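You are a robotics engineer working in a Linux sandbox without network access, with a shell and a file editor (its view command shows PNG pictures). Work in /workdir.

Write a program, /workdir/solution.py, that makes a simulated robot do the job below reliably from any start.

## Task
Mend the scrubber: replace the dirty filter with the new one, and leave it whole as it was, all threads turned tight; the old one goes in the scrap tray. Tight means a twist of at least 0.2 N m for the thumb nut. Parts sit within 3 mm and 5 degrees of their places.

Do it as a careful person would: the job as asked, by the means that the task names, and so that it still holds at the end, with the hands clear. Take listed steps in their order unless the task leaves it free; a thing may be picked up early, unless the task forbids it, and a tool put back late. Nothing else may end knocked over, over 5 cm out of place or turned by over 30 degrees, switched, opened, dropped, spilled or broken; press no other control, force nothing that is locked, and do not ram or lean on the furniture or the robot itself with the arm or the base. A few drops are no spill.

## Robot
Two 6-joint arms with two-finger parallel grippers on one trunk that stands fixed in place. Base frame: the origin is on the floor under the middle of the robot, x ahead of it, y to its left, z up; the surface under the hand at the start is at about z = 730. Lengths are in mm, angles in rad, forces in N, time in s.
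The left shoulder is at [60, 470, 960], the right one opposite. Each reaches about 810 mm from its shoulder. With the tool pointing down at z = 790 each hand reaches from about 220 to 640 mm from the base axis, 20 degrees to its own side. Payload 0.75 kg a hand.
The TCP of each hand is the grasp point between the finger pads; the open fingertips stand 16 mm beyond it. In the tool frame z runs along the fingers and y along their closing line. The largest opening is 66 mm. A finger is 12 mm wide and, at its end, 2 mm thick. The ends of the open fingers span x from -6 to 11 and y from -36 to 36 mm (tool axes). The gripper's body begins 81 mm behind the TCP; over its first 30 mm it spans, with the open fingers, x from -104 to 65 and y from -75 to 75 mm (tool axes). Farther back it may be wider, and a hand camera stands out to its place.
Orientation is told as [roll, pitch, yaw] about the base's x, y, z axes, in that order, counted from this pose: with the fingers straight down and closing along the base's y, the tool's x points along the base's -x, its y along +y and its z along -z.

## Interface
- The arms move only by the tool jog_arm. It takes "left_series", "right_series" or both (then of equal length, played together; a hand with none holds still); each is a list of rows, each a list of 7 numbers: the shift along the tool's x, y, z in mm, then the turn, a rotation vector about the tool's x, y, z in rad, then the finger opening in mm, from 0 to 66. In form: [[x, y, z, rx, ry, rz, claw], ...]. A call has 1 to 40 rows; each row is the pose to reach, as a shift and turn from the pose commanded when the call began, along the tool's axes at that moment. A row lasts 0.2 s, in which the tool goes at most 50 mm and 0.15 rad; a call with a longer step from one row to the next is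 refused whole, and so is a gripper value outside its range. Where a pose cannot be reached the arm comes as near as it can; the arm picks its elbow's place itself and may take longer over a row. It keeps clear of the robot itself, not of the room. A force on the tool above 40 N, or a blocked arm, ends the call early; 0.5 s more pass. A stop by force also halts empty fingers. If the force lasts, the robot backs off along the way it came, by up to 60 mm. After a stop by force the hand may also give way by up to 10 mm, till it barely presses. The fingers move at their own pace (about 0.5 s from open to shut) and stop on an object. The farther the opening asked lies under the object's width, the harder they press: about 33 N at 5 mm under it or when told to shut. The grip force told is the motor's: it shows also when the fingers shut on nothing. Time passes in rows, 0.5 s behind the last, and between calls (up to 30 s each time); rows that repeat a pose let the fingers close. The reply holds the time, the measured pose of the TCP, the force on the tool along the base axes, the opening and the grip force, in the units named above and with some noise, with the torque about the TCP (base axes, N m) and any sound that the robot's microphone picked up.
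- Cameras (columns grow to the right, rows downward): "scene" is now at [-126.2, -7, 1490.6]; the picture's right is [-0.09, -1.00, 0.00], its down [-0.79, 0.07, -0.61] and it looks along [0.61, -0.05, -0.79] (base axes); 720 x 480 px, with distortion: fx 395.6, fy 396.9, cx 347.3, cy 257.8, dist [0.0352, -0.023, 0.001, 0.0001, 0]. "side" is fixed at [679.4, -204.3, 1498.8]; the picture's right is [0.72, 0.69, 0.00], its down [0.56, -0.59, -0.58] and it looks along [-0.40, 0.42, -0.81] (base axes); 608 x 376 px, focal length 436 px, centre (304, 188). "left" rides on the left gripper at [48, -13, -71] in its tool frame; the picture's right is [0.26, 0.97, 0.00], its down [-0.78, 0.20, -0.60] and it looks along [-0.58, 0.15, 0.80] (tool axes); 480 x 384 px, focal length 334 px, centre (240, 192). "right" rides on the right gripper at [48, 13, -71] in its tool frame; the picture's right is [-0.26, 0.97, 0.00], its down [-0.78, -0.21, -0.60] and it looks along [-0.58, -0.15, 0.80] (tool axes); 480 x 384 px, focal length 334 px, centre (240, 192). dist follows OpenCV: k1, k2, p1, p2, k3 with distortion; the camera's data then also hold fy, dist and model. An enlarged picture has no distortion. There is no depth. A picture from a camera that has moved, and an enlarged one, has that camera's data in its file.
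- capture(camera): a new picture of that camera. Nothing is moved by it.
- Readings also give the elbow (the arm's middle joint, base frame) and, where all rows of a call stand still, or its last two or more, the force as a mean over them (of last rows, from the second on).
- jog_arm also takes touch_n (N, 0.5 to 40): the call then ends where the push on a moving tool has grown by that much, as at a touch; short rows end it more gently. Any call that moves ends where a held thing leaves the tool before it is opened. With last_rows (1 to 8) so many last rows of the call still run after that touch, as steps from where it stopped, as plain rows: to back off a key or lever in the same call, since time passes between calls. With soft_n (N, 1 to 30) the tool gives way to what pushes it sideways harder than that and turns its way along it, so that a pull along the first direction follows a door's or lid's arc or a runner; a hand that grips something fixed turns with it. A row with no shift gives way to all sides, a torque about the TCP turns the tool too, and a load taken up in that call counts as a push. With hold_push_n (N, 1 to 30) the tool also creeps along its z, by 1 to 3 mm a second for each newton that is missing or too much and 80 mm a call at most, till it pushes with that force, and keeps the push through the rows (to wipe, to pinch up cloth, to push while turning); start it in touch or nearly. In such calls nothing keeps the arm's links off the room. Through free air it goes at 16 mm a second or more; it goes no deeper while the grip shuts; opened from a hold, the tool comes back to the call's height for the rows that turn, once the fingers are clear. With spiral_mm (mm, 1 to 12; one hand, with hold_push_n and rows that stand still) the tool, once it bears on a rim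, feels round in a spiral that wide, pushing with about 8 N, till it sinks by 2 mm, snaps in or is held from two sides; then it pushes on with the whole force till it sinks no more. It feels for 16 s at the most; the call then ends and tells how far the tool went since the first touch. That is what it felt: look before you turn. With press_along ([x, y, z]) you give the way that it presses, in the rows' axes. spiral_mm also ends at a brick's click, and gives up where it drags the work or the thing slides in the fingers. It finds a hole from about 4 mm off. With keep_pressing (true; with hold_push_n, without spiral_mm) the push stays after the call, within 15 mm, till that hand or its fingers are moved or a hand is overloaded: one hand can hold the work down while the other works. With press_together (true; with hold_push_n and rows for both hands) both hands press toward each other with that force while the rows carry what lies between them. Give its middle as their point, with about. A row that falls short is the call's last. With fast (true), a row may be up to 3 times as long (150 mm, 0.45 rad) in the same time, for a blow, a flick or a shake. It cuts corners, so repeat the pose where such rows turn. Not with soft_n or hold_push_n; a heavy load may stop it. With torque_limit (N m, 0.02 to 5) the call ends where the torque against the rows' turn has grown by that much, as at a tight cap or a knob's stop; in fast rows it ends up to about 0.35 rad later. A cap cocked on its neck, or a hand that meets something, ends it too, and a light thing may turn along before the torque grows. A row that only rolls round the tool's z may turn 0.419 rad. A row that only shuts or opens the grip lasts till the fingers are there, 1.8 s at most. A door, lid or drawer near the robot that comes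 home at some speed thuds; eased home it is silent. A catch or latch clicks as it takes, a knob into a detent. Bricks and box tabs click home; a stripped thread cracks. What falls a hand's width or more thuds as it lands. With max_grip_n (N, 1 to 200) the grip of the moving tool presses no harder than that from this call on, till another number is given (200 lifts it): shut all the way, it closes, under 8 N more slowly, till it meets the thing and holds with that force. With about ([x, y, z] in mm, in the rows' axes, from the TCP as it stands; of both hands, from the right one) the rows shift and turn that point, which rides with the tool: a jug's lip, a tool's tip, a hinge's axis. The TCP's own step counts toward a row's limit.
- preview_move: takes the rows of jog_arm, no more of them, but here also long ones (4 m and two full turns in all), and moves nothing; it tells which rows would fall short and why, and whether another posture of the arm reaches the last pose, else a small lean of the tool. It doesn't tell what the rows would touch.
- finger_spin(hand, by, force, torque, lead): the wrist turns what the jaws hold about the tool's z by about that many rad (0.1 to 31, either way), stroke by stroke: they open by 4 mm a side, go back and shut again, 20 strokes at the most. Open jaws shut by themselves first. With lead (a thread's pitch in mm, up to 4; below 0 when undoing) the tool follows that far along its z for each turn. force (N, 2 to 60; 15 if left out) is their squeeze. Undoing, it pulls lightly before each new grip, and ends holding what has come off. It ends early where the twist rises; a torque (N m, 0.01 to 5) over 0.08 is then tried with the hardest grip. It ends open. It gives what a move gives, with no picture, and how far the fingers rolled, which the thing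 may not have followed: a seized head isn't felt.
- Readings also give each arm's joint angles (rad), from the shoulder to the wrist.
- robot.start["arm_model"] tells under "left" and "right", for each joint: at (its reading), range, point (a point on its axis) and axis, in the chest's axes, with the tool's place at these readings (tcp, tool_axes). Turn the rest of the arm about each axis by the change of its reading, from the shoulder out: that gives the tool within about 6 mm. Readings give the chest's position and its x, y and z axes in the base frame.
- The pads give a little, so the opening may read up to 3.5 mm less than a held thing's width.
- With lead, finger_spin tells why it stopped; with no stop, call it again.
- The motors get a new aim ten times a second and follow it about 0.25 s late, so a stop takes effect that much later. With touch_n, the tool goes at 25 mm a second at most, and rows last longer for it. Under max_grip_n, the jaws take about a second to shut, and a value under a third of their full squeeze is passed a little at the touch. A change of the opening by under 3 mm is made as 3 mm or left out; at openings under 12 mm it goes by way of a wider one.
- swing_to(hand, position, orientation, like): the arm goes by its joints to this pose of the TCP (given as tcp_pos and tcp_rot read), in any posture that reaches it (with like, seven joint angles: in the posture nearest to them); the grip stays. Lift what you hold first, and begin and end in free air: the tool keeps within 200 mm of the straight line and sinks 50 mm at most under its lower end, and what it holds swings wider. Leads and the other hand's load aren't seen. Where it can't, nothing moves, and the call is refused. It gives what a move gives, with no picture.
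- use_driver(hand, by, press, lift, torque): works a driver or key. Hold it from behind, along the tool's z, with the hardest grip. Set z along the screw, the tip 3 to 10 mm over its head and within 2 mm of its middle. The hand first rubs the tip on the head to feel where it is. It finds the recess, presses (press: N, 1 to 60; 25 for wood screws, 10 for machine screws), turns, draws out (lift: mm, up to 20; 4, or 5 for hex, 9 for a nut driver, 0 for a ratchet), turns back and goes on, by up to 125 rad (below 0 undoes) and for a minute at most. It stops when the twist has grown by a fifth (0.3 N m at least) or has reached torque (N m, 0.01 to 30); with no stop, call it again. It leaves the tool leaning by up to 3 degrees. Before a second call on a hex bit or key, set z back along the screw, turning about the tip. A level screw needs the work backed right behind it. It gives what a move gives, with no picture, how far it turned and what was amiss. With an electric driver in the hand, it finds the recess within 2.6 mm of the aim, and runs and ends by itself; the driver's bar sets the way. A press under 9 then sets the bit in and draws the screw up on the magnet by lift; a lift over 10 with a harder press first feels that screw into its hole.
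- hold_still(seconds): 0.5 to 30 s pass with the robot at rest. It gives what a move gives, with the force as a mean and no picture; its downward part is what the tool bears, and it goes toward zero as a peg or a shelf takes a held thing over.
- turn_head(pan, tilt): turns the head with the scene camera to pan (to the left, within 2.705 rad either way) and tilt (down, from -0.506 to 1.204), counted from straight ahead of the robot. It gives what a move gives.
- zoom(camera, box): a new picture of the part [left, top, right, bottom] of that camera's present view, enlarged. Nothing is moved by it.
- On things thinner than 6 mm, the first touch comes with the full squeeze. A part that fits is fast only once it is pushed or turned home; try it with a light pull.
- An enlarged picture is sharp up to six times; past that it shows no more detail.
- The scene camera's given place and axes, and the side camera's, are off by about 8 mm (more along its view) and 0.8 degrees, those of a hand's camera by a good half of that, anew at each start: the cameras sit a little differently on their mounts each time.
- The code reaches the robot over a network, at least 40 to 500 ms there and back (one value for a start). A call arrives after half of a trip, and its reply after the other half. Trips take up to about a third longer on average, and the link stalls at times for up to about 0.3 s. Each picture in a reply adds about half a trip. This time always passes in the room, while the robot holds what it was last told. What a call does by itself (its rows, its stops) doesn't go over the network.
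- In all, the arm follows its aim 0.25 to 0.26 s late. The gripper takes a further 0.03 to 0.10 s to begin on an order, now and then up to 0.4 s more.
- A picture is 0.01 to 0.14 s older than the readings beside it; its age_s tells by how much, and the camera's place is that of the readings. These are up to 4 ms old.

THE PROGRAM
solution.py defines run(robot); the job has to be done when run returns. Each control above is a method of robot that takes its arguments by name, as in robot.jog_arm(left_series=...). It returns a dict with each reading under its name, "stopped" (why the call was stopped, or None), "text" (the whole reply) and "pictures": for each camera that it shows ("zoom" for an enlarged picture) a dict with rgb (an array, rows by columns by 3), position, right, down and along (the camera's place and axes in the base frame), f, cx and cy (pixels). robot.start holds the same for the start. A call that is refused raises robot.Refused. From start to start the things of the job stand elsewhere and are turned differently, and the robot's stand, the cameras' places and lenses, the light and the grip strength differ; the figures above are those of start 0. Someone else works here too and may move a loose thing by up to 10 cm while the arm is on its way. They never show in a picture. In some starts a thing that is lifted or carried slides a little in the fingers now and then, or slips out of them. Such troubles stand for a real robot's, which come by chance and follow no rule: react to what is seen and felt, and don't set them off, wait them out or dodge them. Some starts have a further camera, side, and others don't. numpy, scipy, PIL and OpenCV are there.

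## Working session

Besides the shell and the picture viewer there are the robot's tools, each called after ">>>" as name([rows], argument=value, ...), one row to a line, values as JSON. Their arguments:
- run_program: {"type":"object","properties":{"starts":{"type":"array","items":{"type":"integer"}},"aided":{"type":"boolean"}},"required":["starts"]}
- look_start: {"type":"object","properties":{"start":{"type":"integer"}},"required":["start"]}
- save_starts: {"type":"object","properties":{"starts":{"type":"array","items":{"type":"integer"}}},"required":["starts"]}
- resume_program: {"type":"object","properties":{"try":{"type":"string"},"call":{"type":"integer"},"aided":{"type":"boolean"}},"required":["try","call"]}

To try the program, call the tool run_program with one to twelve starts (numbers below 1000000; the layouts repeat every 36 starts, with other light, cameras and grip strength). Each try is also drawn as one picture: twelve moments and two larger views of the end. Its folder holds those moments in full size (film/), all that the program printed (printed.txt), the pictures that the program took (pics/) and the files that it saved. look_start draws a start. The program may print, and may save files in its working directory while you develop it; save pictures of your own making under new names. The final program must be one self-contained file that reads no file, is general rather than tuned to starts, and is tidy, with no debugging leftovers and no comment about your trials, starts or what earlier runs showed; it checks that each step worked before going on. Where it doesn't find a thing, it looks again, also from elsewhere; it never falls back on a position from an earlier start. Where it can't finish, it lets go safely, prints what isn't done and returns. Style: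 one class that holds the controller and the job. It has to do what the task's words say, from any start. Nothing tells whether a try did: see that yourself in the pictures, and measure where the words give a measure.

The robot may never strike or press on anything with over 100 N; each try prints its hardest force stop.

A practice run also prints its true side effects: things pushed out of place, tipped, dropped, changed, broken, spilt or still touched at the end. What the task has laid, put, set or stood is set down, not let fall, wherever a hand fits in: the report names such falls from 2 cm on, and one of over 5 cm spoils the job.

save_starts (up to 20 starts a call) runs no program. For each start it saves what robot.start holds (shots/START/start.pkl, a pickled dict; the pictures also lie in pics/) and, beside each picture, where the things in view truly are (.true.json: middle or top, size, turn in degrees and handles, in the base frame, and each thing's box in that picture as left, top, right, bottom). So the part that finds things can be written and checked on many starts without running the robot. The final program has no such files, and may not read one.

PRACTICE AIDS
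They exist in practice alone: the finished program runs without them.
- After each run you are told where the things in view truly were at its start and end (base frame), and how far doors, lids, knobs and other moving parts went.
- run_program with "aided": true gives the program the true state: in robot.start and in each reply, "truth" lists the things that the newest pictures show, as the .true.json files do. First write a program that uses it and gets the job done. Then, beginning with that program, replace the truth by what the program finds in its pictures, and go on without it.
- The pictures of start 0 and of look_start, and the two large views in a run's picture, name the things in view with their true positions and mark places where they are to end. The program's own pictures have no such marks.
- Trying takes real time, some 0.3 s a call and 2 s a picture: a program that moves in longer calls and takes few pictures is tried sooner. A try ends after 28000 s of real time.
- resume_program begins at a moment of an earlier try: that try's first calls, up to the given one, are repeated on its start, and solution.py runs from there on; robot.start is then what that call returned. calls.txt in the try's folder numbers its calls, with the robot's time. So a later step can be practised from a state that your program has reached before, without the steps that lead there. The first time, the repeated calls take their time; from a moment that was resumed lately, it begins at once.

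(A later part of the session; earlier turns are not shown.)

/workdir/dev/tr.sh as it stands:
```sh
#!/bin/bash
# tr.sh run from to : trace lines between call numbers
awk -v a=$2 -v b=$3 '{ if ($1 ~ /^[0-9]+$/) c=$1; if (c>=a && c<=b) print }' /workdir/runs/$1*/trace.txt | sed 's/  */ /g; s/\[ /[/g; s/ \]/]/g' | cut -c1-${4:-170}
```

>>> run_program(starts=[154,155,156,157,158,159,160,161,162,163,164,165], aided=true)

```text
start 154: the program ran to its end; ended at 1430 s after 991 calls; force stops 0; side effects: none; picture: runs/032_start154/film.png
truly, at the start (base frame, mm): filter middle [491.0, -92.0, 748.0], turned -132.0 degrees; carbon cartridge middle [430.0, 35.0, 796.0], turned -90.0 degrees; scrubber fan middle [430.0, 35.0, 815.0], turned -90.0 degrees; thumb nut middle [430.0, 71.0, 829.0], turned -90.0 degrees; thumb nut middle [430.0, -1.0, 829.0], turned -90.0 degrees; dirty filter middle [430.0, 35.0, 776.0], turned -90.0 degrees; scrap top [450.0, 200.0, 743.0], turned -90.0 degrees; pump spray bottle middle [340.0, 317.0, 785.0], turned -90.0 degrees; air scrubber base middle [430.0, 35.0, 785.0], turned -90.0 degrees; scrap tray middle [450.0, 200.0, 751.0], turned -90.0 degrees; adhesive cap middle [272.0, 315.0, 742.0], turned -90.0 degrees; air scrubber project board middle [495.0, 35.0, 737.0], turned -90.0 degrees; bed adhesive stick middle [340.0, 383.0, 773.0], turned -90.0 degrees; spray cap middle [272.0, 375.0, 743.0], turned -90.0 degrees; scrubber leaflet middle [674.0, 35.0, 872.0], turned -90.0 degrees; yellow cloth middle [479.0, 415.0, 756.0], its own corners [[490.0, 419.0, 735.0], [581.0, 361.0, 772.0], [542.0, 378.0, 764.0], [406.0, 457.0, 731.0]], 22% lying open
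truly, at the end (base frame, mm): filter middle [430.0, 34.0, 776.0], turned 89.0 degrees; carbon cartridge middle [431.0, 34.0, 796.0], turned -91.0 degrees; scrubber fan middle [431.0, 34.0, 815.0], turned -91.0 degrees; thumb nut middle [431.0, 70.0, 829.0], turned 114.0 degrees; thumb nut middle [430.0, -2.0, 829.0], turned 108.0 degrees; dirty filter middle [446.0, 204.0, 752.0], turned 0.0 degrees; scrap top [451.0, 199.0, 743.0], turned -90.0 degrees; pump spray bottle middle [340.0, 317.0, 785.0], turned -90.0 degrees; bed adhesive stick middle [340.0, 383.0, 773.0], turned -90.0 degrees; spray cap middle [272.0, 375.0, 743.0], turned -90.0 degrees; adhesive cap middle [272.0, 315.0, 742.0], turned -90.0 degrees; cleaning caddy middle [375.0, -321.0, 747.0], turned -90.0 degrees; yellow cloth middle [479.0, 415.0, 756.0], its own corners [[490.0, 419.0, 735.0], [581.0, 361.0, 772.0], [542.0, 378.0, 764.0], [406.0, 457.0, 731.0]], 22% lying open; fan lead plug middle [238.0, -539.0, 735.0], turned 180.0 degrees; switch lead plug middle [326.0, -547.0, 735.0], turned 180.0 degrees; motor lead plug middle [282.0, -563.0, 735.0], turned 180.0 degrees
455 Trying again: the cartridge sticks on the studs.
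475 Trying again: the cartridge sticks on the studs.
991 The scrubber has its new filter, both nuts are tight and the dirty filter lies in the scrap tray.
991 t 1430.0 cpu 54

start 155: the program ran to its end; ended at 1342 s after 849 calls; force stops 0; side effects: none; picture: runs/032_start155/film.png
truly, at the start (base frame, mm): filter middle [380.0, -63.0, 748.0], turned -105.0 degrees; carbon cartridge middle [430.0, 85.0, 796.0], turned -90.0 degrees; scrubber fan middle [430.0, 85.0, 815.0], turned -90.0 degrees; thumb nut middle [430.0, 121.0, 829.0], turned -90.0 degrees; thumb nut middle [430.0, 49.0, 829.0], turned -90.0 degrees; dirty filter middle [430.0, 85.0, 776.0], turned -90.0 degrees; scrap top [450.0, 250.0, 743.0], turned -90.0 degrees; pump spray bottle middle [340.0, 367.0, 785.0], turned -90.0 degrees; air scrubber base middle [430.0, 85.0, 785.0], turned -90.0 degrees; scrap tray middle [450.0, 250.0, 751.0], turned -90.0 degrees; adhesive cap middle [272.0, 365.0, 742.0], turned -90.0 degrees; bed adhesive stick middle [340.0, 433.0, 773.0], turned -90.0 degrees; air scrubber project board middle [495.0, 85.0, 737.0], turned -90.0 degrees; spray cap middle [272.0, 425.0, 743.0], turned -90.0 degrees; round dusting brush middle [552.0, -215.0, 773.0], turned -90.0 degrees; cleaning caddy middle [375.0, -271.0, 747.0], turned -90.0 degrees
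truly, at the end (base frame, mm): filter middle [431.0, 84.0, 776.0], turned 89.0 degrees; carbon cartridge middle [431.0, 84.0, 796.0], turned -91.0 degrees; scrubber fan middle [430.0, 84.0, 815.0], turned -91.0 degrees; thumb nut middle [430.0, 121.0, 829.0], turned 114.0 degrees; thumb nut middle [430.0, 49.0, 829.0], turned 111.0 degrees; dirty filter middle [447.0, 247.0, 752.0], turned 0.0 degrees; scrap top [450.0, 250.0, 743.0], turned -90.0 degrees; pump spray bottle middle [340.0, 367.0, 785.0], turned -90.0 degrees; bed adhesive stick middle [340.0, 433.0, 773.0], turned -90.0 degrees; adhesive cap middle [272.0, 365.0, 742.0], turned -90.0 degrees; spray cap middle [272.0, 425.0, 743.0], turned -90.0 degrees; cleaning caddy middle [375.0, -271.0, 747.0], turned -90.0 degrees; switch lead plug middle [326.0, -497.0, 735.0], turned -180.0 degrees; fan lead plug middle [238.0, -489.0, 735.0], turned -180.0 degrees; motor lead plug middle [282.0, -513.0, 735.0], turned -180.0 degrees; motor lead plug middle [438.0, -457.0, 735.0], turned -90.0 degrees
849 The scrubber has its new filter, both nuts are tight and the dirty filter lies in the scrap tray.
849 t 1342.0 cpu 70

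start 156: the program ran to its end; ended at 1131 s after 826 calls; force stops 0; side effects: none; picture: runs/032_start156/film.png
truly, at the start (base frame, mm): filter middle [327.0, -21.0, 748.0], turned -80.0 degrees; carbon cartridge middle [430.0, 35.0, 796.0], turned -90.0 degrees; scrubber fan middle [430.0, 35.0, 815.0], turned -90.0 degrees; thumb nut middle [430.0, 71.0, 829.0], turned -90.0 degrees; thumb nut middle [430.0, -1.0, 829.0], turned -90.0 degrees; dirty filter middle [430.0, 35.0, 776.0], turned -90.0 degrees; scrap top [450.0, 200.0, 743.0], turned -90.0 degrees; pump spray bottle middle [340.0, 317.0, 785.0], turned -90.0 degrees; scrap tray middle [450.0, 200.0, 751.0], turned -90.0 degrees; air scrubber base middle [430.0, 35.0, 785.0], turned -90.0 degrees; adhesive cap middle [272.0, 315.0, 742.0], turned -90.0 degrees; bed adhesive stick middle [340.0, 383.0, 773.0], turned -90.0 degrees; spray cap middle [272.0, 375.0, 743.0], turned -90.0 degrees; air scrubber project board middle [495.0, 35.0, 737.0], turned -90.0 degrees; cleaning caddy middle [375.0, -321.0, 747.0], turned -90.0 degrees; yellow cloth middle [479.0, 415.0, 756.0], its own corners [[490.0, 419.0, 735.0], [581.0, 361.0, 772.0], [542.0, 378.0, 764.0], [405.0, 457.0, 731.0]], 22% lying open
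truly, at the end (base frame, mm): filter middle [430.0, 36.0, 776.0], turned -90.0 degrees; carbon cartridge middle [430.0, 36.0, 796.0], turned -90.0 degrees; scrubber fan middle [430.0, 36.0, 815.0], turned -90.0 degrees; thumb nut middle [430.0, 71.0, 829.0], turned 111.0 degrees; thumb nut middle [430.0, -1.0, 829.0], turned 111.0 degrees; dirty filter middle [450.0, 199.0, 752.0], turned 0.0 degrees; scrap top [450.0, 200.0, 743.0], turned -90.0 degrees; pump spray bottle middle [340.0, 317.0, 785.0], turned -90.0 degrees; bed adhesive stick middle [340.0, 383.0, 773.0], turned -90.0 degrees; spray cap middle [272.0, 375.0, 743.0], turned -90.0 degrees; adhesive cap middle [272.0, 315.0, 742.0], turned -90.0 degrees; cleaning caddy middle [375.0, -321.0, 747.0], turned -90.0 degrees; yellow cloth middle [479.0, 415.0, 756.0], its own corners [[490.0, 419.0, 735.0], [581.0, 361.0, 772.0], [542.0, 378.0, 764.0], [405.0, 457.0, 731.0]], 22% lying open; fan lead plug middle [238.0, -539.0, 735.0], turned -180.0 degrees; switch lead plug middle [326.0, -547.0, 735.0], turned -180.0 degrees; scrap tray middle [450.0, 200.0, 751.0], turned -90.0 degrees
826 The scrubber has its new filter, both nuts are tight and the dirty filter lies in the scrap tray.
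826 t 1130.5 cpu 49

start 157: the program ran to its end; ended at 682 s after 394 calls; force stops 0; side effects: af nut1 is still touched; picture: runs/032_start157/film.png
truly, at the start (base frame, mm): filter middle [372.0, -93.0, 748.0], turned 30.0 degrees; carbon cartridge middle [430.0, 85.0, 796.0], turned -90.0 degrees; scrubber fan middle [430.0, 85.0, 815.0], turned -90.0 degrees; thumb nut middle [430.0, 121.0, 829.0], turned -90.0 degrees; thumb nut middle [430.0, 49.0, 829.0], turned -90.0 degrees; dirty filter middle [430.0, 85.0, 776.0], turned -90.0 degrees; scrap top [450.0, 250.0, 743.0], turned -90.0 degrees; pump spray bottle middle [340.0, 367.0, 785.0], turned -90.0 degrees; scrap tray middle [450.0, 250.0, 751.0], turned -90.0 degrees; bed adhesive stick middle [340.0, 433.0, 773.0], turned -90.0 degrees; adhesive cap middle [272.0, 365.0, 742.0], turned -90.0 degrees; air scrubber base middle [430.0, 85.0, 785.0], turned -90.0 degrees; yellow cloth middle [479.0, 465.0, 756.0], its own corners [[490.0, 469.0, 735.0], [581.0, 411.0, 772.0], [542.0, 428.0, 764.0], [406.0, 507.0, 731.0]], 22% lying open; spray cap middle [272.0, 425.0, 743.0], turned -90.0 degrees; rag tray middle [510.0, 437.0, 747.0], turned -90.0 degrees; air scrubber project board middle [495.0, 85.0, 737.0], turned -90.0 degrees
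truly, at the end (base frame, mm): filter middle [372.0, -94.0, 748.0], turned 30.0 degrees; carbon cartridge middle [429.0, 84.0, 796.0], turned -90.0 degrees; scrubber fan middle [429.0, 84.0, 815.0], turned -90.0 degrees; thumb nut middle [286.0, 174.0, 745.0], turned -16.0 degrees; thumb nut middle [297.0, 359.0, 993.0], turned -5.0 degrees; dirty filter middle [429.0, 84.0, 776.0], turned -90.0 degrees; scrap top [450.0, 249.0, 743.0], turned -90.0 degrees; pump spray bottle middle [340.0, 367.0, 785.0], turned -90.0 degrees; bed adhesive stick middle [340.0, 433.0, 773.0], turned -90.0 degrees; adhesive cap middle [272.0, 365.0, 742.0], turned -90.0 degrees; spray cap middle [272.0, 425.0, 743.0], turned -90.0 degrees; cleaning caddy middle [375.0, -271.0, 747.0], turned -90.0 degrees; switch lead plug middle [326.0, -497.0, 735.0], turned 180.0 degrees; fan lead plug middle [238.0, -489.0, 735.0], turned 180.0 degrees; motor lead plug middle [282.0, -513.0, 735.0], turned 180.0 degrees; scrap tray middle [450.0, 249.0, 751.0], turned -90.0 degrees
393 While letting go: the right nut could not be set down upright.
394 Stopped because the right nut could not be set down upright. Not done: take off the right nut; take off the fan; take off the cartridge; lay the dirty filter in the scrap tray; fit the new filter; fit the cartridge; fit the fan; tighten the left nut; tighten the right nut; check the work.
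394 t 681.6 cpu 52

start 158: the program ran to its end; ended at 1309 s after 948 calls; force stops 0; side effects: none; picture: runs/032_start158/film.png
truly, at the start (base frame, mm): filter middle [392.0, -82.0, 748.0], turned 4.0 degrees; carbon cartridge middle [430.0, 35.0, 796.0], turned -90.0 degrees; scrubber fan middle [430.0, 35.0, 815.0], turned -90.0 degrees; thumb nut middle [430.0, 71.0, 829.0], turned -90.0 degrees; thumb nut middle [430.0, -1.0, 829.0], turned -90.0 degrees; dirty filter middle [430.0, 35.0, 776.0], turned -90.0 degrees; scrap top [450.0, 200.0, 743.0], turned -90.0 degrees; air scrubber base middle [430.0, 35.0, 785.0], turned -90.0 degrees; air scrubber project board middle [495.0, 35.0, 737.0], turned -90.0 degrees; cleaning caddy middle [375.0, -321.0, 747.0], turned -90.0 degrees; round dusting brush middle [552.0, -265.0, 773.0], turned -90.0 degrees; pump spray bottle middle [340.0, 317.0, 785.0], turned -90.0 degrees; scrubber leaflet middle [674.0, 35.0, 872.0], turned -90.0 degrees; scrap tray middle [450.0, 200.0, 751.0], turned -90.0 degrees; adhesive cap middle [272.0, 315.0, 742.0], turned -90.0 degrees; bed adhesive stick middle [340.0, 383.0, 773.0], turned -90.0 degrees
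truly, at the end (base frame, mm): filter middle [429.0, 35.0, 776.0], turned -91.0 degrees; carbon cartridge middle [430.0, 34.0, 796.0], turned -90.0 degrees; scrubber fan middle [430.0, 34.0, 815.0], turned -91.0 degrees; thumb nut middle [431.0, 71.0, 829.0], turned 112.0 degrees; thumb nut middle [430.0, -1.0, 829.0], turned 156.0 degrees; dirty filter middle [452.0, 197.0, 752.0], turned 1.0 degrees; scrap top [450.0, 199.0, 743.0], turned -90.0 degrees; pump spray bottle middle [340.0, 317.0, 785.0], turned -90.0 degrees; bed adhesive stick middle [340.0, 383.0, 773.0], turned -90.0 degrees; spray cap middle [272.0, 375.0, 743.0], turned -90.0 degrees; adhesive cap middle [272.0, 315.0, 742.0], turned -90.0 degrees; cleaning caddy middle [375.0, -321.0, 747.0], turned -90.0 degrees; yellow cloth middle [479.0, 415.0, 756.0], its own corners [[490.0, 419.0, 735.0], [581.0, 361.0, 772.0], [542.0, 378.0, 764.0], [406.0, 457.0, 731.0]], 22% lying open; fan lead plug middle [238.0, -539.0, 735.0], turned 180.0 degrees; switch lead plug middle [326.0, -547.0, 735.0], turned 180.0 degrees; motor lead plug middle [282.0, -563.0, 735.0], turned 180.0 degrees
471 Trying again: the cartridge is no longer where it was.
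504 Trying again: the cartridge sticks on the studs.
948 The scrubber has its new filter, both nuts are tight and the dirty filter lies in the scrap tray.
948 t 1308.9 cpu 77

start 159: the program ran to its end; ended at 1557 s after 924 calls; force stops 0; side effects: none; picture: runs/032_start159/film.png
truly, at the start (base frame, mm): filter middle [381.0, -143.0, 748.0], turned -178.0 degrees; carbon cartridge middle [430.0, 35.0, 796.0], turned -90.0 degrees; scrubber fan middle [430.0, 35.0, 815.0], turned -90.0 degrees; thumb nut middle [430.0, 71.0, 829.0], turned -90.0 degrees; thumb nut middle [430.0, -1.0, 829.0], turned -90.0 degrees; dirty filter middle [430.0, 35.0, 776.0], turned -90.0 degrees; scrap top [450.0, 200.0, 743.0], turned -90.0 degrees; air scrubber base middle [430.0, 35.0, 785.0], turned -90.0 degrees; scrap tray middle [450.0, 200.0, 751.0], turned -90.0 degrees; pump spray bottle middle [340.0, 317.0, 785.0], turned -90.0 degrees; air scrubber project board middle [495.0, 35.0, 737.0], turned -90.0 degrees; round dusting brush middle [552.0, -265.0, 773.0], turned -90.0 degrees; adhesive cap middle [272.0, 315.0, 742.0], turned -90.0 degrees; bed adhesive stick middle [340.0, 383.0, 773.0], turned -90.0 degrees; cleaning caddy middle [375.0, -321.0, 747.0], turned -90.0 degrees; scrubber leaflet middle [674.0, 35.0, 872.0], turned -90.0 degrees
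truly, at the end (base frame, mm): filter middle [431.0, 35.0, 776.0], turned 89.0 degrees; carbon cartridge middle [431.0, 34.0, 796.0], turned -91.0 degrees; scrubber fan middle [431.0, 34.0, 815.0], turned -91.0 degrees; thumb nut middle [431.0, 71.0, 829.0], turned 116.0 degrees; thumb nut middle [430.0, -1.0, 829.0], turned 108.0 degrees; dirty filter middle [446.0, 200.0, 752.0], turned -1.0 degrees; scrap top [451.0, 199.0, 743.0], turned -90.0 degrees; pump spray bottle middle [340.0, 317.0, 785.0], turned -90.0 degrees; bed adhesive stick middle [340.0, 383.0, 773.0], turned -90.0 degrees; spray cap middle [272.0, 375.0, 743.0], turned -90.0 degrees; adhesive cap middle [272.0, 315.0, 742.0], turned -90.0 degrees; cleaning caddy middle [375.0, -321.0, 747.0], turned -90.0 degrees; yellow cloth middle [479.0, 415.0, 756.0], its own corners [[490.0, 419.0, 735.0], [581.0, 361.0, 772.0], [542.0, 378.0, 764.0], [405.0, 457.0, 731.0]], 22% lying open; switch lead plug middle [326.0, -547.0, 735.0], turned -180.0 degrees; fan lead plug middle [238.0, -539.0, 735.0], turned -180.0 degrees; scrap tray middle [451.0, 199.0, 751.0], turned -90.0 degrees
432 Trying again: the new filter sticks on the studs.
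924 The scrubber has its new filter, both nuts are tight and the dirty filter lies in the scrap tray.
924 t 1557.1 cpu 78

start 160: the program ran to its end; ended at 1386 s after 891 calls; force stops 0; side effects: none; picture: runs/032_start160/film.png
truly, at the start (base frame, mm): filter middle [417.0, -63.0, 748.0], turned 132.0 degrees; carbon cartridge middle [480.0, 85.0, 796.0], turned -90.0 degrees; scrubber fan middle [480.0, 85.0, 815.0], turned -90.0 degrees; thumb nut middle [480.0, 121.0, 829.0], turned -90.0 degrees; thumb nut middle [480.0, 49.0, 829.0], turned -90.0 degrees; dirty filter middle [480.0, 85.0, 776.0], turned -90.0 degrees; scrap top [500.0, 250.0, 743.0], turned -90.0 degrees; air scrubber base middle [480.0, 85.0, 785.0], turned -90.0 degrees; cleaning caddy middle [425.0, -271.0, 747.0], turned -90.0 degrees; pump spray bottle middle [390.0, 367.0, 785.0], turned -90.0 degrees; bed adhesive stick middle [390.0, 433.0, 773.0], turned -90.0 degrees; round dusting brush middle [602.0, -215.0, 773.0], turned -90.0 degrees; air scrubber project board middle [545.0, 85.0, 737.0], turned -90.0 degrees; adhesive cap middle [322.0, 365.0, 742.0], turned -90.0 degrees; scrap tray middle [500.0, 250.0, 751.0], turned -90.0 degrees; spray cap middle [322.0, 425.0, 743.0], turned -90.0 degrees
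truly, at the end (base frame, mm): filter middle [480.0, 85.0, 776.0], turned -91.0 degrees; carbon cartridge middle [480.0, 85.0, 796.0], turned -91.0 degrees; scrubber fan middle [481.0, 85.0, 815.0], turned -91.0 degrees; thumb nut middle [481.0, 121.0, 829.0], turned 110.0 degrees; thumb nut middle [480.0, 49.0, 829.0], turned -114.0 degrees; dirty filter middle [497.0, 246.0, 752.0], turned 0.0 degrees; scrap top [501.0, 250.0, 743.0], turned -90.0 degrees; pump spray bottle middle [390.0, 367.0, 785.0], turned -90.0 degrees; adhesive cap middle [322.0, 365.0, 742.0], turned -90.0 degrees; bed adhesive stick middle [390.0, 433.0, 773.0], turned -90.0 degrees; spray cap middle [322.0, 425.0, 743.0], turned -90.0 degrees; fan lead plug middle [288.0, -489.0, 735.0], turned 180.0 degrees; motor lead plug middle [332.0, -513.0, 735.0], turned 180.0 degrees; switch lead plug middle [376.0, -497.0, 735.0], turned 180.0 degrees; cleaning caddy middle [425.0, -271.0, 747.0], turned -90.0 degrees; motor lead plug middle [488.0, -457.0, 735.0], turned -90.0 degrees
653 Trying again: the right nut has slid in the fingers.
683 Trying again: the right nut has slid in the fingers.
891 The scrubber has its new filter, both nuts are tight and the dirty filter lies in the scrap tray.
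891 t 1386.3 cpu 94

start 161: the program ran to its end; ended at 1250 s after 812 calls; force stops 0; side effects: none; picture: runs/032_start161/film.png
truly, at the start (base frame, mm): filter middle [493.0, -94.0, 748.0], turned -71.0 degrees; carbon cartridge middle [430.0, 85.0, 796.0], turned -90.0 degrees; scrubber fan middle [430.0, 85.0, 815.0], turned -90.0 degrees; thumb nut middle [430.0, 121.0, 829.0], turned -90.0 degrees; thumb nut middle [430.0, 49.0, 829.0], turned -90.0 degrees; dirty filter middle [430.0, 85.0, 776.0], turned -90.0 degrees; scrap top [450.0, 250.0, 743.0], turned -90.0 degrees; pump spray bottle middle [340.0, 367.0, 785.0], turned -90.0 degrees; scrap tray middle [450.0, 250.0, 751.0], turned -90.0 degrees; air scrubber base middle [430.0, 85.0, 785.0], turned -90.0 degrees; adhesive cap middle [272.0, 365.0, 742.0], turned -90.0 degrees; bed adhesive stick middle [340.0, 433.0, 773.0], turned -90.0 degrees; air scrubber project board middle [495.0, 85.0, 737.0], turned -90.0 degrees; cleaning caddy middle [375.0, -271.0, 747.0], turned -90.0 degrees; round dusting brush middle [552.0, -215.0, 773.0], turned -90.0 degrees; spray cap middle [272.0, 425.0, 743.0], turned -90.0 degrees
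truly, at the end (base frame, mm): filter middle [431.0, 86.0, 776.0], turned 89.0 degrees; carbon cartridge middle [431.0, 84.0, 796.0], turned -90.0 degrees; scrubber fan middle [430.0, 84.0, 815.0], turned -90.0 degrees; thumb nut middle [431.0, 121.0, 829.0], turned 115.0 degrees; thumb nut middle [430.0, 49.0, 829.0], turned 112.0 degrees; dirty filter middle [444.0, 248.0, 752.0], turned 0.0 degrees; scrap top [450.0, 250.0, 743.0], turned -90.0 degrees; pump spray bottle middle [340.0, 367.0, 785.0], turned -90.0 degrees; bed adhesive stick middle [340.0, 433.0, 773.0], turned -90.0 degrees; adhesive cap middle [272.0, 365.0, 742.0], turned -90.0 degrees; spray cap middle [272.0, 425.0, 743.0], turned -90.0 degrees; cleaning caddy middle [375.0, -271.0, 747.0], turned -90.0 degrees; switch lead plug middle [326.0, -497.0, 735.0], turned -180.0 degrees; fan lead plug middle [238.0, -489.0, 735.0], turned -180.0 degrees; motor lead plug middle [282.0, -513.0, 735.0], turned -180.0 degrees; motor lead plug middle [438.0, -457.0, 735.0], turned -90.0 degrees
812 The scrubber has its new filter, both nuts are tight and the dirty filter lies in the scrap tray.
812 t 1250.0 cpu 52

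start 162: the program ran to its end; ended at 1387 s after 861 calls; force stops 0; side effects: none; picture: runs/032_start162/film.png
truly, at the start (base frame, mm): filter middle [453.0, -93.0, 748.0], turned -17.0 degrees; carbon cartridge middle [380.0, 35.0, 796.0], turned -90.0 degrees; scrubber fan middle [380.0, 35.0, 815.0], turned -90.0 degrees; thumb nut middle [380.0, 71.0, 829.0], turned -90.0 degrees; thumb nut middle [380.0, -1.0, 829.0], turned -90.0 degrees; dirty filter middle [380.0, 35.0, 776.0], turned -90.0 degrees; scrap top [400.0, 200.0, 743.0], turned -90.0 degrees; air scrubber base middle [380.0, 35.0, 785.0], turned -90.0 degrees; pump spray bottle middle [290.0, 317.0, 785.0], turned -90.0 degrees; scrap tray middle [400.0, 200.0, 751.0], turned -90.0 degrees; air scrubber project board middle [445.0, 35.0, 737.0], turned -90.0 degrees; adhesive cap middle [222.0, 315.0, 742.0], turned -90.0 degrees; bed adhesive stick middle [290.0, 383.0, 773.0], turned -90.0 degrees; spray cap middle [222.0, 375.0, 743.0], turned -90.0 degrees; cleaning caddy middle [325.0, -321.0, 747.0], turned -90.0 degrees; round dusting brush middle [502.0, -265.0, 773.0], turned -90.0 degrees
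truly, at the end (base frame, mm): filter middle [379.0, 34.0, 776.0], turned -91.0 degrees; carbon cartridge middle [379.0, 34.0, 796.0], turned -91.0 degrees; scrubber fan middle [379.0, 34.0, 815.0], turned -91.0 degrees; thumb nut middle [380.0, 71.0, 829.0], turned 157.0 degrees; thumb nut middle [379.0, -1.0, 829.0], turned 159.0 degrees; dirty filter middle [401.0, 200.0, 752.0], turned 0.0 degrees; scrap top [400.0, 200.0, 743.0], turned -90.0 degrees; pump spray bottle middle [290.0, 317.0, 785.0], turned -90.0 degrees; bed adhesive stick middle [290.0, 383.0, 773.0], turned -90.0 degrees; spray cap middle [222.0, 375.0, 743.0], turned -90.0 degrees; adhesive cap middle [222.0, 315.0, 742.0], turned -90.0 degrees; cleaning caddy middle [325.0, -321.0, 747.0], turned -90.0 degrees; yellow cloth middle [429.0, 415.0, 756.0], its own corners [[440.0, 419.0, 735.0], [531.0, 361.0, 772.0], [492.0, 378.0, 764.0], [355.0, 457.0, 731.0]], 22% lying open; rag tray middle [460.0, 387.0, 747.0], turned -90.0 degrees; motor lead plug middle [388.0, -507.0, 735.0], turned -90.0 degrees; scrap tray middle [400.0, 200.0, 751.0], turned -90.0 degrees
372 Trying again: the new filter is no longer where it was.
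861 The scrubber has its new filter, both nuts are tight and the dirty filter lies in the scrap tray.
861 t 1386.9 cpu 74

start 163: the program ran to its end; ended at 1275 s after 903 calls; force stops 0; side effects: none; picture: runs/032_start163/film.png
truly, at the start (base frame, mm): filter middle [482.0, -151.0, 748.0], turned 82.0 degrees; carbon cartridge middle [430.0, 35.0, 796.0], turned -90.0 degrees; scrubber fan middle [430.0, 35.0, 815.0], turned -90.0 degrees; thumb nut middle [430.0, 71.0, 829.0], turned -90.0 degrees; thumb nut middle [430.0, -1.0, 829.0], turned -90.0 degrees; dirty filter middle [430.0, 35.0, 776.0], turned -90.0 degrees; scrap top [450.0, 200.0, 743.0], turned -90.0 degrees; air scrubber base middle [430.0, 35.0, 785.0], turned -90.0 degrees; pump spray bottle middle [340.0, 317.0, 785.0], turned -90.0 degrees; scrap tray middle [450.0, 200.0, 751.0], turned -90.0 degrees; adhesive cap middle [272.0, 315.0, 742.0], turned -90.0 degrees; air scrubber project board middle [495.0, 35.0, 737.0], turned -90.0 degrees; bed adhesive stick middle [340.0, 383.0, 773.0], turned -90.0 degrees; round dusting brush middle [552.0, -265.0, 773.0], turned -90.0 degrees; cleaning caddy middle [375.0, -321.0, 747.0], turned -90.0 degrees; spray cap middle [272.0, 375.0, 743.0], turned -90.0 degrees
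truly, at the end (base frame, mm): filter middle [431.0, 34.0, 776.0], turned -91.0 degrees; carbon cartridge middle [431.0, 34.0, 796.0], turned -91.0 degrees; scrubber fan middle [431.0, 35.0, 815.0], turned -91.0 degrees; thumb nut middle [431.0, 71.0, 829.0], turned 157.0 degrees; thumb nut middle [430.0, -1.0, 829.0], turned 108.0 degrees; dirty filter middle [450.0, 199.0, 752.0], turned 1.0 degrees; scrap top [451.0, 200.0, 743.0], turned -90.0 degrees; pump spray bottle middle [340.0, 317.0, 785.0], turned -90.0 degrees; bed adhesive stick middle [340.0, 383.0, 773.0], turned -90.0 degrees; spray cap middle [272.0, 375.0, 743.0], turned -90.0 degrees; adhesive cap middle [272.0, 315.0, 742.0], turned -90.0 degrees; cleaning caddy middle [375.0, -321.0, 747.0], turned -90.0 degrees; yellow cloth middle [479.0, 415.0, 756.0], its own corners [[490.0, 419.0, 735.0], [581.0, 361.0, 772.0], [542.0, 378.0, 764.0], [406.0, 457.0, 731.0]], 22% lying open; fan lead plug middle [238.0, -539.0, 735.0], turned 180.0 degrees; switch lead plug middle [326.0, -547.0, 735.0], turned 180.0 degrees; motor lead plug middle [282.0, -563.0, 735.0], turned 180.0 degrees
141 Trying again: the left nut slipped out of the hand.
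903 The scrubber has its new filter, both nuts are tight and the dirty filter lies in the scrap tray.
903 t 1275.2 cpu 62

start 164: the program ran to its end; ended at 1145 s after 819 calls; force stops 0; side effects: none; picture: runs/032_start164/film.png
truly, at the start (base frame, mm): filter middle [338.0, -129.0, 748.0], turned -15.0 degrees; carbon cartridge middle [430.0, 35.0, 796.0], turned -90.0 degrees; scrubber fan middle [430.0, 35.0, 815.0], turned -90.0 degrees; thumb nut middle [430.0, 71.0, 829.0], turned -90.0 degrees; thumb nut middle [430.0, -1.0, 829.0], turned -90.0 degrees; dirty filter middle [430.0, 35.0, 776.0], turned -90.0 degrees; scrap top [450.0, 200.0, 743.0], turned -90.0 degrees; pump spray bottle middle [340.0, 317.0, 785.0], turned -90.0 degrees; bed adhesive stick middle [340.0, 383.0, 773.0], turned -90.0 degrees; scrap tray middle [450.0, 200.0, 751.0], turned -90.0 degrees; adhesive cap middle [272.0, 315.0, 742.0], turned -90.0 degrees; spray cap middle [272.0, 375.0, 743.0], turned -90.0 degrees; cleaning caddy middle [375.0, -321.0, 747.0], turned -90.0 degrees; yellow cloth middle [479.0, 415.0, 756.0], its own corners [[490.0, 419.0, 735.0], [581.0, 361.0, 772.0], [542.0, 378.0, 764.0], [406.0, 457.0, 731.0]], 22% lying open; air scrubber base middle [430.0, 35.0, 785.0], turned -90.0 degrees; rag tray middle [510.0, 387.0, 747.0], turned -90.0 degrees
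truly, at the end (base frame, mm): filter middle [430.0, 34.0, 776.0], turned -91.0 degrees; carbon cartridge middle [431.0, 34.0, 796.0], turned -90.0 degrees; scrubber fan middle [431.0, 34.0, 815.0], turned -91.0 degrees; thumb nut middle [431.0, 71.0, 829.0], turned 117.0 degrees; thumb nut middle [430.0, -1.0, 829.0], turned 158.0 degrees; dirty filter middle [446.0, 199.0, 752.0], turned 1.0 degrees; scrap top [450.0, 200.0, 743.0], turned -90.0 degrees; pump spray bottle middle [340.0, 317.0, 785.0], turned -90.0 degrees; bed adhesive stick middle [340.0, 383.0, 773.0], turned -90.0 degrees; spray cap middle [272.0, 375.0, 743.0], turned -90.0 degrees; adhesive cap middle [272.0, 315.0, 742.0], turned -90.0 degrees; cleaning caddy middle [375.0, -321.0, 747.0], turned -90.0 degrees; yellow cloth middle [479.0, 415.0, 756.0], its own corners [[490.0, 419.0, 735.0], [581.0, 361.0, 772.0], [542.0, 378.0, 764.0], [406.0, 457.0, 731.0]], 22% lying open; switch lead plug middle [326.0, -547.0, 735.0], turned 180.0 degrees; fan lead plug middle [238.0, -539.0, 735.0], turned 180.0 degrees; motor lead plug middle [438.0, -507.0, 735.0], turned -90.0 degrees
819 The scrubber has its new filter, both nuts are tight and the dirty filter lies in the scrap tray.
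819 t 1145.0 cpu 70

start 165: the program ran to its end; ended at 1222 s after 808 calls; force stops 0; side effects: none; picture: runs/032_start165/film.png
truly, at the start (base frame, mm): filter middle [357.0, -87.0, 748.0], turned 55.0 degrees; carbon cartridge middle [430.0, 35.0, 796.0], turned -90.0 degrees; scrubber fan middle [430.0, 35.0, 815.0], turned -90.0 degrees; thumb nut middle [430.0, 71.0, 829.0], turned -90.0 degrees; thumb nut middle [430.0, -1.0, 829.0], turned -90.0 degrees; dirty filter middle [430.0, 35.0, 776.0], turned -90.0 degrees; scrap top [450.0, 200.0, 743.0], turned -90.0 degrees; air scrubber base middle [430.0, 35.0, 785.0], turned -90.0 degrees; air scrubber project board middle [495.0, 35.0, 737.0], turned -90.0 degrees; cleaning caddy middle [375.0, -321.0, 747.0], turned -90.0 degrees; pump spray bottle middle [340.0, 317.0, 785.0], turned -90.0 degrees; round dusting brush middle [552.0, -265.0, 773.0], turned -90.0 degrees; adhesive cap middle [272.0, 315.0, 742.0], turned -90.0 degrees; bed adhesive stick middle [340.0, 383.0, 773.0], turned -90.0 degrees; scrap tray middle [450.0, 200.0, 751.0], turned -90.0 degrees; spray cap middle [272.0, 375.0, 743.0], turned -90.0 degrees
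truly, at the end (base frame, mm): filter middle [430.0, 34.0, 776.0], turned -91.0 degrees; carbon cartridge middle [430.0, 34.0, 796.0], turned -91.0 degrees; scrubber fan middle [429.0, 34.0, 815.0], turned -91.0 degrees; thumb nut middle [430.0, 70.0, 829.0], turned 114.0 degrees; thumb nut middle [430.0, -2.0, 829.0], turned 112.0 degrees; dirty filter middle [442.0, 202.0, 752.0], turned -1.0 degrees; scrap top [450.0, 199.0, 743.0], turned -90.0 degrees; pump spray bottle middle [340.0, 317.0, 785.0], turned -90.0 degrees; bed adhesive stick middle [340.0, 383.0, 773.0], turned -90.0 degrees; spray cap middle [272.0, 375.0, 743.0], turned -90.0 degrees; adhesive cap middle [272.0, 315.0, 742.0], turned -90.0 degrees; cleaning caddy middle [375.0, -321.0, 747.0], turned -90.0 degrees; yellow cloth middle [479.0, 415.0, 756.0], its own corners [[490.0, 419.0, 735.0], [581.0, 361.0, 772.0], [542.0, 378.0, 764.0], [406.0, 457.0, 731.0]], 22% lying open; switch lead plug middle [326.0, -547.0, 735.0], turned 180.0 degrees; motor lead plug middle [438.0, -507.0, 735.0], turned -90.0 degrees; rag tray middle [510.0, 387.0, 747.0], turned -90.0 degrees
808 The scrubber has its new filter, both nuts are tight and the dirty filter lies in the scrap tray.
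808 t 1222.3 cpu 86
```

```bash
cd /workdir/dev; ./tr.sh 032_start157 225 330 210
```

```text
226 t354 lift 2 -0.7
228 t357 sight left True #55 0.60 [-0.1 0.2 -0.1 0.3 0.3 -0.1] s4 [429.9 89.7 738.3] -89.9 [-10 -12 -5 -2 26 -75] 
228 t357 rise 1.35 exp 1.88 #56 0.59 [0. 0.7 -0.5 -0.1 0. -0.]
235 t367 settle 6 True [-1.1 -0.4 -1.7 -0. 0.1 -0.1]
237 t370 roll J7 -2.747 gap 24.7 33.0 F [2.0, -1.0, 0.5] M 0.04 [430.3 55.4 847.5]
239 t374 TRUE fan 429,83,815,-90,0; cart 429,83,796,-90,0; old 429,83,776,-90,0; nut 429,48,832,-178,0
239 t374 roll J7 2.733 gap 24.7 32.6 F [1.4, 1.6, 12.9] M -0.02 [431.7 55.8 847.4]
242 t378 lift 1 -2.0
244 t381 sight left True #58 0.54 [0.8 -0.4 0.1 0.4 0.2 0.4] s6 [429.2 89.3 738.3] -89.5 [-11 -13 -4 -1 26 -74] 
244 t381 rise 2.04 exp 2.76 #59 0.49 [0.5 0.5 -0.7 -0.1 0. 0.]
247 t387 settle 2 True [0.8 0.3 -0.8 0.1 0.1 0.1]
249 t389 roll J7 -2.748 gap 24.7 32.8 F [2.4, -1.0, 4.1] M 0.0 [428.2 55. 847.6]
251 t394 TRUE fan 429,85,815,-90,1; nut 430,48,833,137,1
251 t394 roll J7 2.735 gap 24.7 32.7 F [3.9, -1.4, 15.9] M -0.01 [431.5 57.8 847.2]
255 t399 lift 2 1.8
257 t402 sight left True #61 0.51 [-0. -0. -0. 0.2 0.1 -0.3] s1 [429. 89.3 738.3] -89.7 [-11 -13 -3 0 26 -74] 
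257 t402 rise 2.93 exp 3.63 #62 0.58 [0.1 0.6 -0.7 -0.1 0. -0.]
261 t410 settle 3 True [-0.9 0. -1.2 0.3 0.1 0.2]
263 t412 TRUE fan 428,83,816,-90,1
263 t412 roll J7 -2.747 gap 24.7 32.5 F [-2.4, 3.1, -0.6] M 0.0 [428.9 54.1 847.9]
265 t417 TRUE nut 429,47,834,91,1
265 t417 roll J7 2.735 gap 24.7 33.8 F [-4.0, 6.4, 9.6] M -0.04 [431.5 56.2 847.8]
267 t419 TRUE fan 429,85,815,-90,0
269 t421 lift 2 -1.1
271 t425 sight left True #64 0.57 [0. 0.2 -0.1 0.2 0.2 0.3] s2 [428.9 89.2 738.3] -89.5 [-11 -13 -3 0 26 -74] 
271 t425 rise 3.49 exp 4.50 #65 0.53 [0.1 0.5 -1. -0.1 -0. -0.]
275 t433 settle 3 True [-0.3 -0.8 0.4 -0.1 0.1 0.1]
277 t435 roll J7 -2.752 gap 24.7 33.6 F [-5.1, 6.4, -0.7] M 0.02 [427.1 56.6 848.3]
280 t439 settle 2 True [0.5 0.2 -0.6 -0. -0.1 0.1]
281 t440 TRUE fan 429,83,816,-90,1; nut 429,47,834,93,1
281 t440 roll J7 -2.750 gap 24.7 33.1 F [-1.7, 2.2, -0.1] M -0.03 [428.5 54.6 848.2]
283 t444 TRUE nut 429,48,835,47,0
283 t444 roll J7 2.735 gap 24.7 32.5 F [-6.9, 8.8, 7.9] M -0.02 [431.4 57.2 848.4]
287 t449 lift 2 1.6
289 t453 sight left True #67 0.59 [-0.1 0.1 -0.3 0.1 0.2 -0.1] s1 [428.8 89.1 738.3] -89.5 [-11 -14 -3 1 26 -74] 
289 t453 rise 4.32 exp 5.37 #68 0.53 [-0. 0.4 -1.1 -0.1 -0. 0.]
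292 t459 settle 2 True [-0.7 -0.2 0.1 -0.2 -0.1 -0.1]
294 t461 roll J7 -2.747 gap 24.7 33.2 F [3.4, -4.8, 7.8] M 0.03 [429.5 55.2 848.2]
296 t464 TRUE nut 429,49,835,146,0
296 t464 roll J7 -1.028 gap 24.7 32.8 F [0.3, -1.5, 2.6] M -0.03 [429.8 51.7 848.4]
300 t469 lift 2 -0.8
302 t471 sight left True #70 0.58 [-0.3 0. 0. 0.1 0.1 0.] s1 [428.7 89.2 738.3] -89.4 [-11 -14 -3 1 26 -74] 
302 t471 rise 5.25 exp 5.65 #71 0.52 [-0.2 0.8 -0.4 -0.2 0. 0.]
305 t477 settle 2 True [0.1 -0.7 0.2 0.1 0.1 -0.1]
307 t479 TRUE nut 429,47,835,147,1
307 t479 roll J7 -2.745 gap 24.8 32.7 F [1.7, -0.7, 1.3] M 0.0 [427.8 55.1 848.4]
309 t484 TRUE old 429,85,777,-90,1; nut 429,47,836,100,2
309 t484 roll J7 2.735 gap 24.1 33.0 F [-1.4, 4.4, 6.0] M 0.0 [431.1 56.6 847.8]
310 t484 roll J7 2.744 gap 24.1 33.4 F [-0.6, 3.3, 8.0] M -0.03 [431.1 56.7 847.8]
311 t486 TRUE cart 429,85,796,-90,0; nut 427,45,839,100,1
312 t487 TRUE nut 427,44,843,100,1
312 t487 lift 2 -1.6
313 t487 hold right nut True #72 0.31 [0.4 -2. 1.6 0.7 -2.7 -0.] [-2.5 1. 3.9 1.2 -2.4 -0.]
314 t487 spots scrap tray 0.56 [448.7 254.9 739.] y-0 t0.0
314 t487 spots new filter 0.70 [373.4 -87.4 737.8] y30 t0.0; 0.08 [439.7 329.2 738.2] y0 t0.0; 0.06 [522.1 339.9 738.3] y-0 t0.0; 0.03 [304.8 -138. 738.2] y-2 t0.0
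314 t487 place right nut [338.4 118.4 738.3] y1 t0.0
315 t495 TRUE nut 338,111,785,-4,1
316 t495 hold right nut True #79 0.43 [-1.5 -0.7 2.6 0.1 -0.5 0.] [-4.2 0.3 6.5 1.3 -2.9 -0.]
317 t497 TRUE nut 337,115,774,-4,2
317 t497 settle 1 True [-0.8 -0.4 -1.4 0.1 0.3 0.1]
318 t501 STOP row 14 (left hand): touch
318 t501 TRUE nut 336,115,752,-4,2
318 t501 move press [343.7 119.1 762.] [-0.4 -0.7 -14.6 -0. 0.4 -0.3] [-1.6, 0.6, 6.8]
319 t503 STOP row 7 (left hand): touch
319 t503 move press [344.2 118.3 762.2] [-0.9 0.1 -20.8 0.2 0.5 -0.4] [-0.9, 0.5, 4.3]
320 t505 TRUE nut 336,116,793,-4,2
321 t505 spots scrap tray 0.28 [448.1 252.7 738.3] y-0 t0.0
321 t505 spots new filter 0.71 [373.4 -87.4 737.7] y30 t0.0; 0.08 [442.5 329.1 738.2] y-0 t0.0; 0.07 [260.8 -164.1 738.6] y-0 t0.0; 0.04 [309.9 -139.1 737.9] y-0 t0.0
321 t505 place right nut [278.4 117.8 738.3] y1 t0.0
322 t510 TRUE nut 279,113,780,-4,2
323 t510 hold right nut True #85 0.50 [-0.9 -0.4 1.2 0.1 1.4 0.] [-5.1 -0.1 7.6 1.4 -1.5 -0.]
324 t512 TRUE nut 278,115,774,-4,2
324 t512 settle 1 True [-1.1 0.3 -0.9 -0.8 -1. -0.1]
325 t516 STOP row 12 (left hand): touch
325 t516 TRUE nut 275,116,752,-4,1
325 t516 move press [282.4 119.3 761.2] [1.5 -1. -14.8 -0.5 -0.5 -0.4] [-2.4, 2.9, -0.2]
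326 t517 STOP row 6 (left hand): touch
326 t517 move press [283.4 117.8 761.3] [0.5 0.5 -20.9 -0.1 -0.3 -0.4] [0.1, -0.8, 5.3]
327 t520 TRUE nut 276,115,794,-5,1
328 t520 spots scrap tray 0.05 [431.3 264.4 738.5] y87 t0.0
328 t520 spots new filter 0.70 [373.4 -87.4 737.7] y30 t0.0; 0.07 [417.3 329.1 738.3] y-0 t0.0; 0.04 [335.6 340.1 738.6] y-0 t0.0; 0.03 [299.4 -137.9 738.] y-2 t0.0
328 t520 place right nut [345.3 178.4 738.3] y1 t0.0
329 t526 TRUE nut 344,173,776,-4,1
330 t526 hold right nut True #91 0.45 [-0.6 0.1 0.9 -0.2 0.9 0.] [-5.7 -0.1 8.5 1.2 -0.6 0.]
```

```bash
cd /workdir/dev; for s in 154 155 156 158 159 160 161 162 163 164 165; do echo $s $(grep -E "wrench|===== (9|10|11)" ../runs/032_start$s/trace.txt | awk '{print ($3=="wrench")? $4 : "|"}'); done; ./tr.sh 032_start162 815 850 160
```

```text
154 | 0.330 0.303 | 0.050 0.220 0.290 0.243 0.290 |
155 | 0.283 0.293 | 0.230 0.287 0.320 |
156 | 0.223 0.340 0.087 0.073 0.323 | 0.233 0.300 0.327 |
158 | 0.227 0.317 0.297 | 0.327 0.267 |
159 | 0.287 0.313 | 0.227 0.297 0.280 |
160 | 0.273 0.313 | | | 0.237 0.277 0.270 |
161 | 0.293 0.310 | 0.350 0.333 |
162 | 0.250 0.337 | 0.263 0.297 |
163 | 0.227 0.317 0.310 | 0.200 0.310 0.273 |
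164 | 0.247 0.300 | 0.250 0.290 |
165 | 0.257 0.317 | 0.237 0.310 0.290 |
815 t1316 settle 5 True [-0.1 -0.9 -1.7 0.3 0.3 0.]
817 t1318 roll J7 2.744 gap 24.6 32.9 F [-1.2, 2.6, -0.7] M 0.0 [388.9 3.8 847.7]
819 t1320 TRUE nut 379,-1,829,-156,0
819 t1320 roll J7 2.550 gap 24.6 32.6 F [0.1, 1.5, 4.8] M 0.08 [390. 4.2 847.6]
820 t1322 TRUE nut 379,-1,829,-167,0
820 t1322 roll J7 2.347 gap 24.6 32.8 F [0.4, 0.8, 6.0] M 0.09 [390.7 4. 847.5]
821 t1323 TRUE nut 379,-1,829,-178,0
821 t1323 roll J7 2.157 gap 24.6 32.9 F [-1.3, 2.6, 4.0] M 0.16 [391.2 3.9 847.4]
822 t1324 TRUE nut 379,-1,829,179,0
822 t1324 roll J7 2.096 gap 24.6 32.4 F [-3.9, 6.4, 3.4] M 0.17 [391.2 3.8 847.6]
823 t1326 TRUE nut 379,-1,829,175,0
823 t1326 roll J7 2.039 gap 24.6 32.6 F [-3.5, 6.6, 1.6] M 0.15 [391.4 3.7 847.6]
824 t1327 TRUE nut 379,-1,829,172,0
824 t1327 roll J7 1.981 gap 24.6 32.8 F [0.2, 1.5, 4.9] M 0.24 [391.5 3.7 847.5]
825 t1328 TRUE nut 379,-1,829,170,0
825 t1328 roll J7 1.926 gap 24.6 33.0 F [-0.5, 2.6, 3.0] M 0.24 [392. 3.8 847.4]
826 t1330 TRUE nut 379,-1,829,168,0
826 t1330 roll J7 1.867 gap 24.6 32.9 F [5.3, -7.6, 10.5] M 0.24 [392.4 3.9 847.2]
827 t1331 roll J7 1.806 gap 24.6 33.2 F [-1.0, 2.4, 4.4] M 0.31 [392.6 3.8 847.1]
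827 t1331 wrench 0.263
828 t1332 TRUE nut 379,-1,829,166,0
831 t1336 lift 2 -0.4
833 t1338 sight left True #210 0.59 [-0.9 0.3 -0.2 0. 0.6 -0.3] s7 [389.9 35.4 739.7] -90.3 [0 -7 4 -15 -46 42] 
833 t1338 rise 0.09 exp 0.00 #211 0.54 [-0.7 0.5 0.1 0. -0.3 -0.]
837 t1346 settle 3 True [-0.4 -0.6 -1.5 0.1 0.1 0.3]
839 t1348 roll J7 2.735 gap 24.4 32.9 F [-2.7, 5.8, 0.3] M 0.02 [389.4 4.1 847.9]
841 t1350 TRUE nut 379,-1,829,164,0
841 t1350 roll J7 2.561 gap 24.6 32.6 F [-1.5, 1.6, 7.2] M 0.27 [390.3 4.2 847.4]
842 t1352 TRUE nut 379,-1,829,162,0
842 t1352 roll J7 2.499 gap 24.6 33.3 F [0.0, 0.3, 7.7] M 0.32 [390.5 4.1 847.3]
843 t1353 roll J7 2.435 gap 24.4 32.5 F [3.3, -5.2, 12.7] M 0.26 [390.5 3.7 847.2]
844 t1354 roll J7 2.379 gap 24.4 33.3 F [-4.2, 5.4, 3.9] M 0.27 [390.7 3.8 847.2]
845 t1356 TRUE nut 379,-1,829,160,0
845 t1356 roll J7 2.313 gap 24.6 33.1 F [0.2, -0.8, 9.5] M 0.19 [391. 3.7 846.8]
846 t1357 roll J7 2.261 gap 24.9 33.4 F [-2.2, 3.3, 5.6] M 0.32 [391.1 3.8 846.8]
847 t1359 roll J7 2.204 gap 24.9 33.0 F [-2.6, 3.4, 5.8] M 0.38 [391.6 4.1 846.8]
847 t1359 wrench 0.297
```

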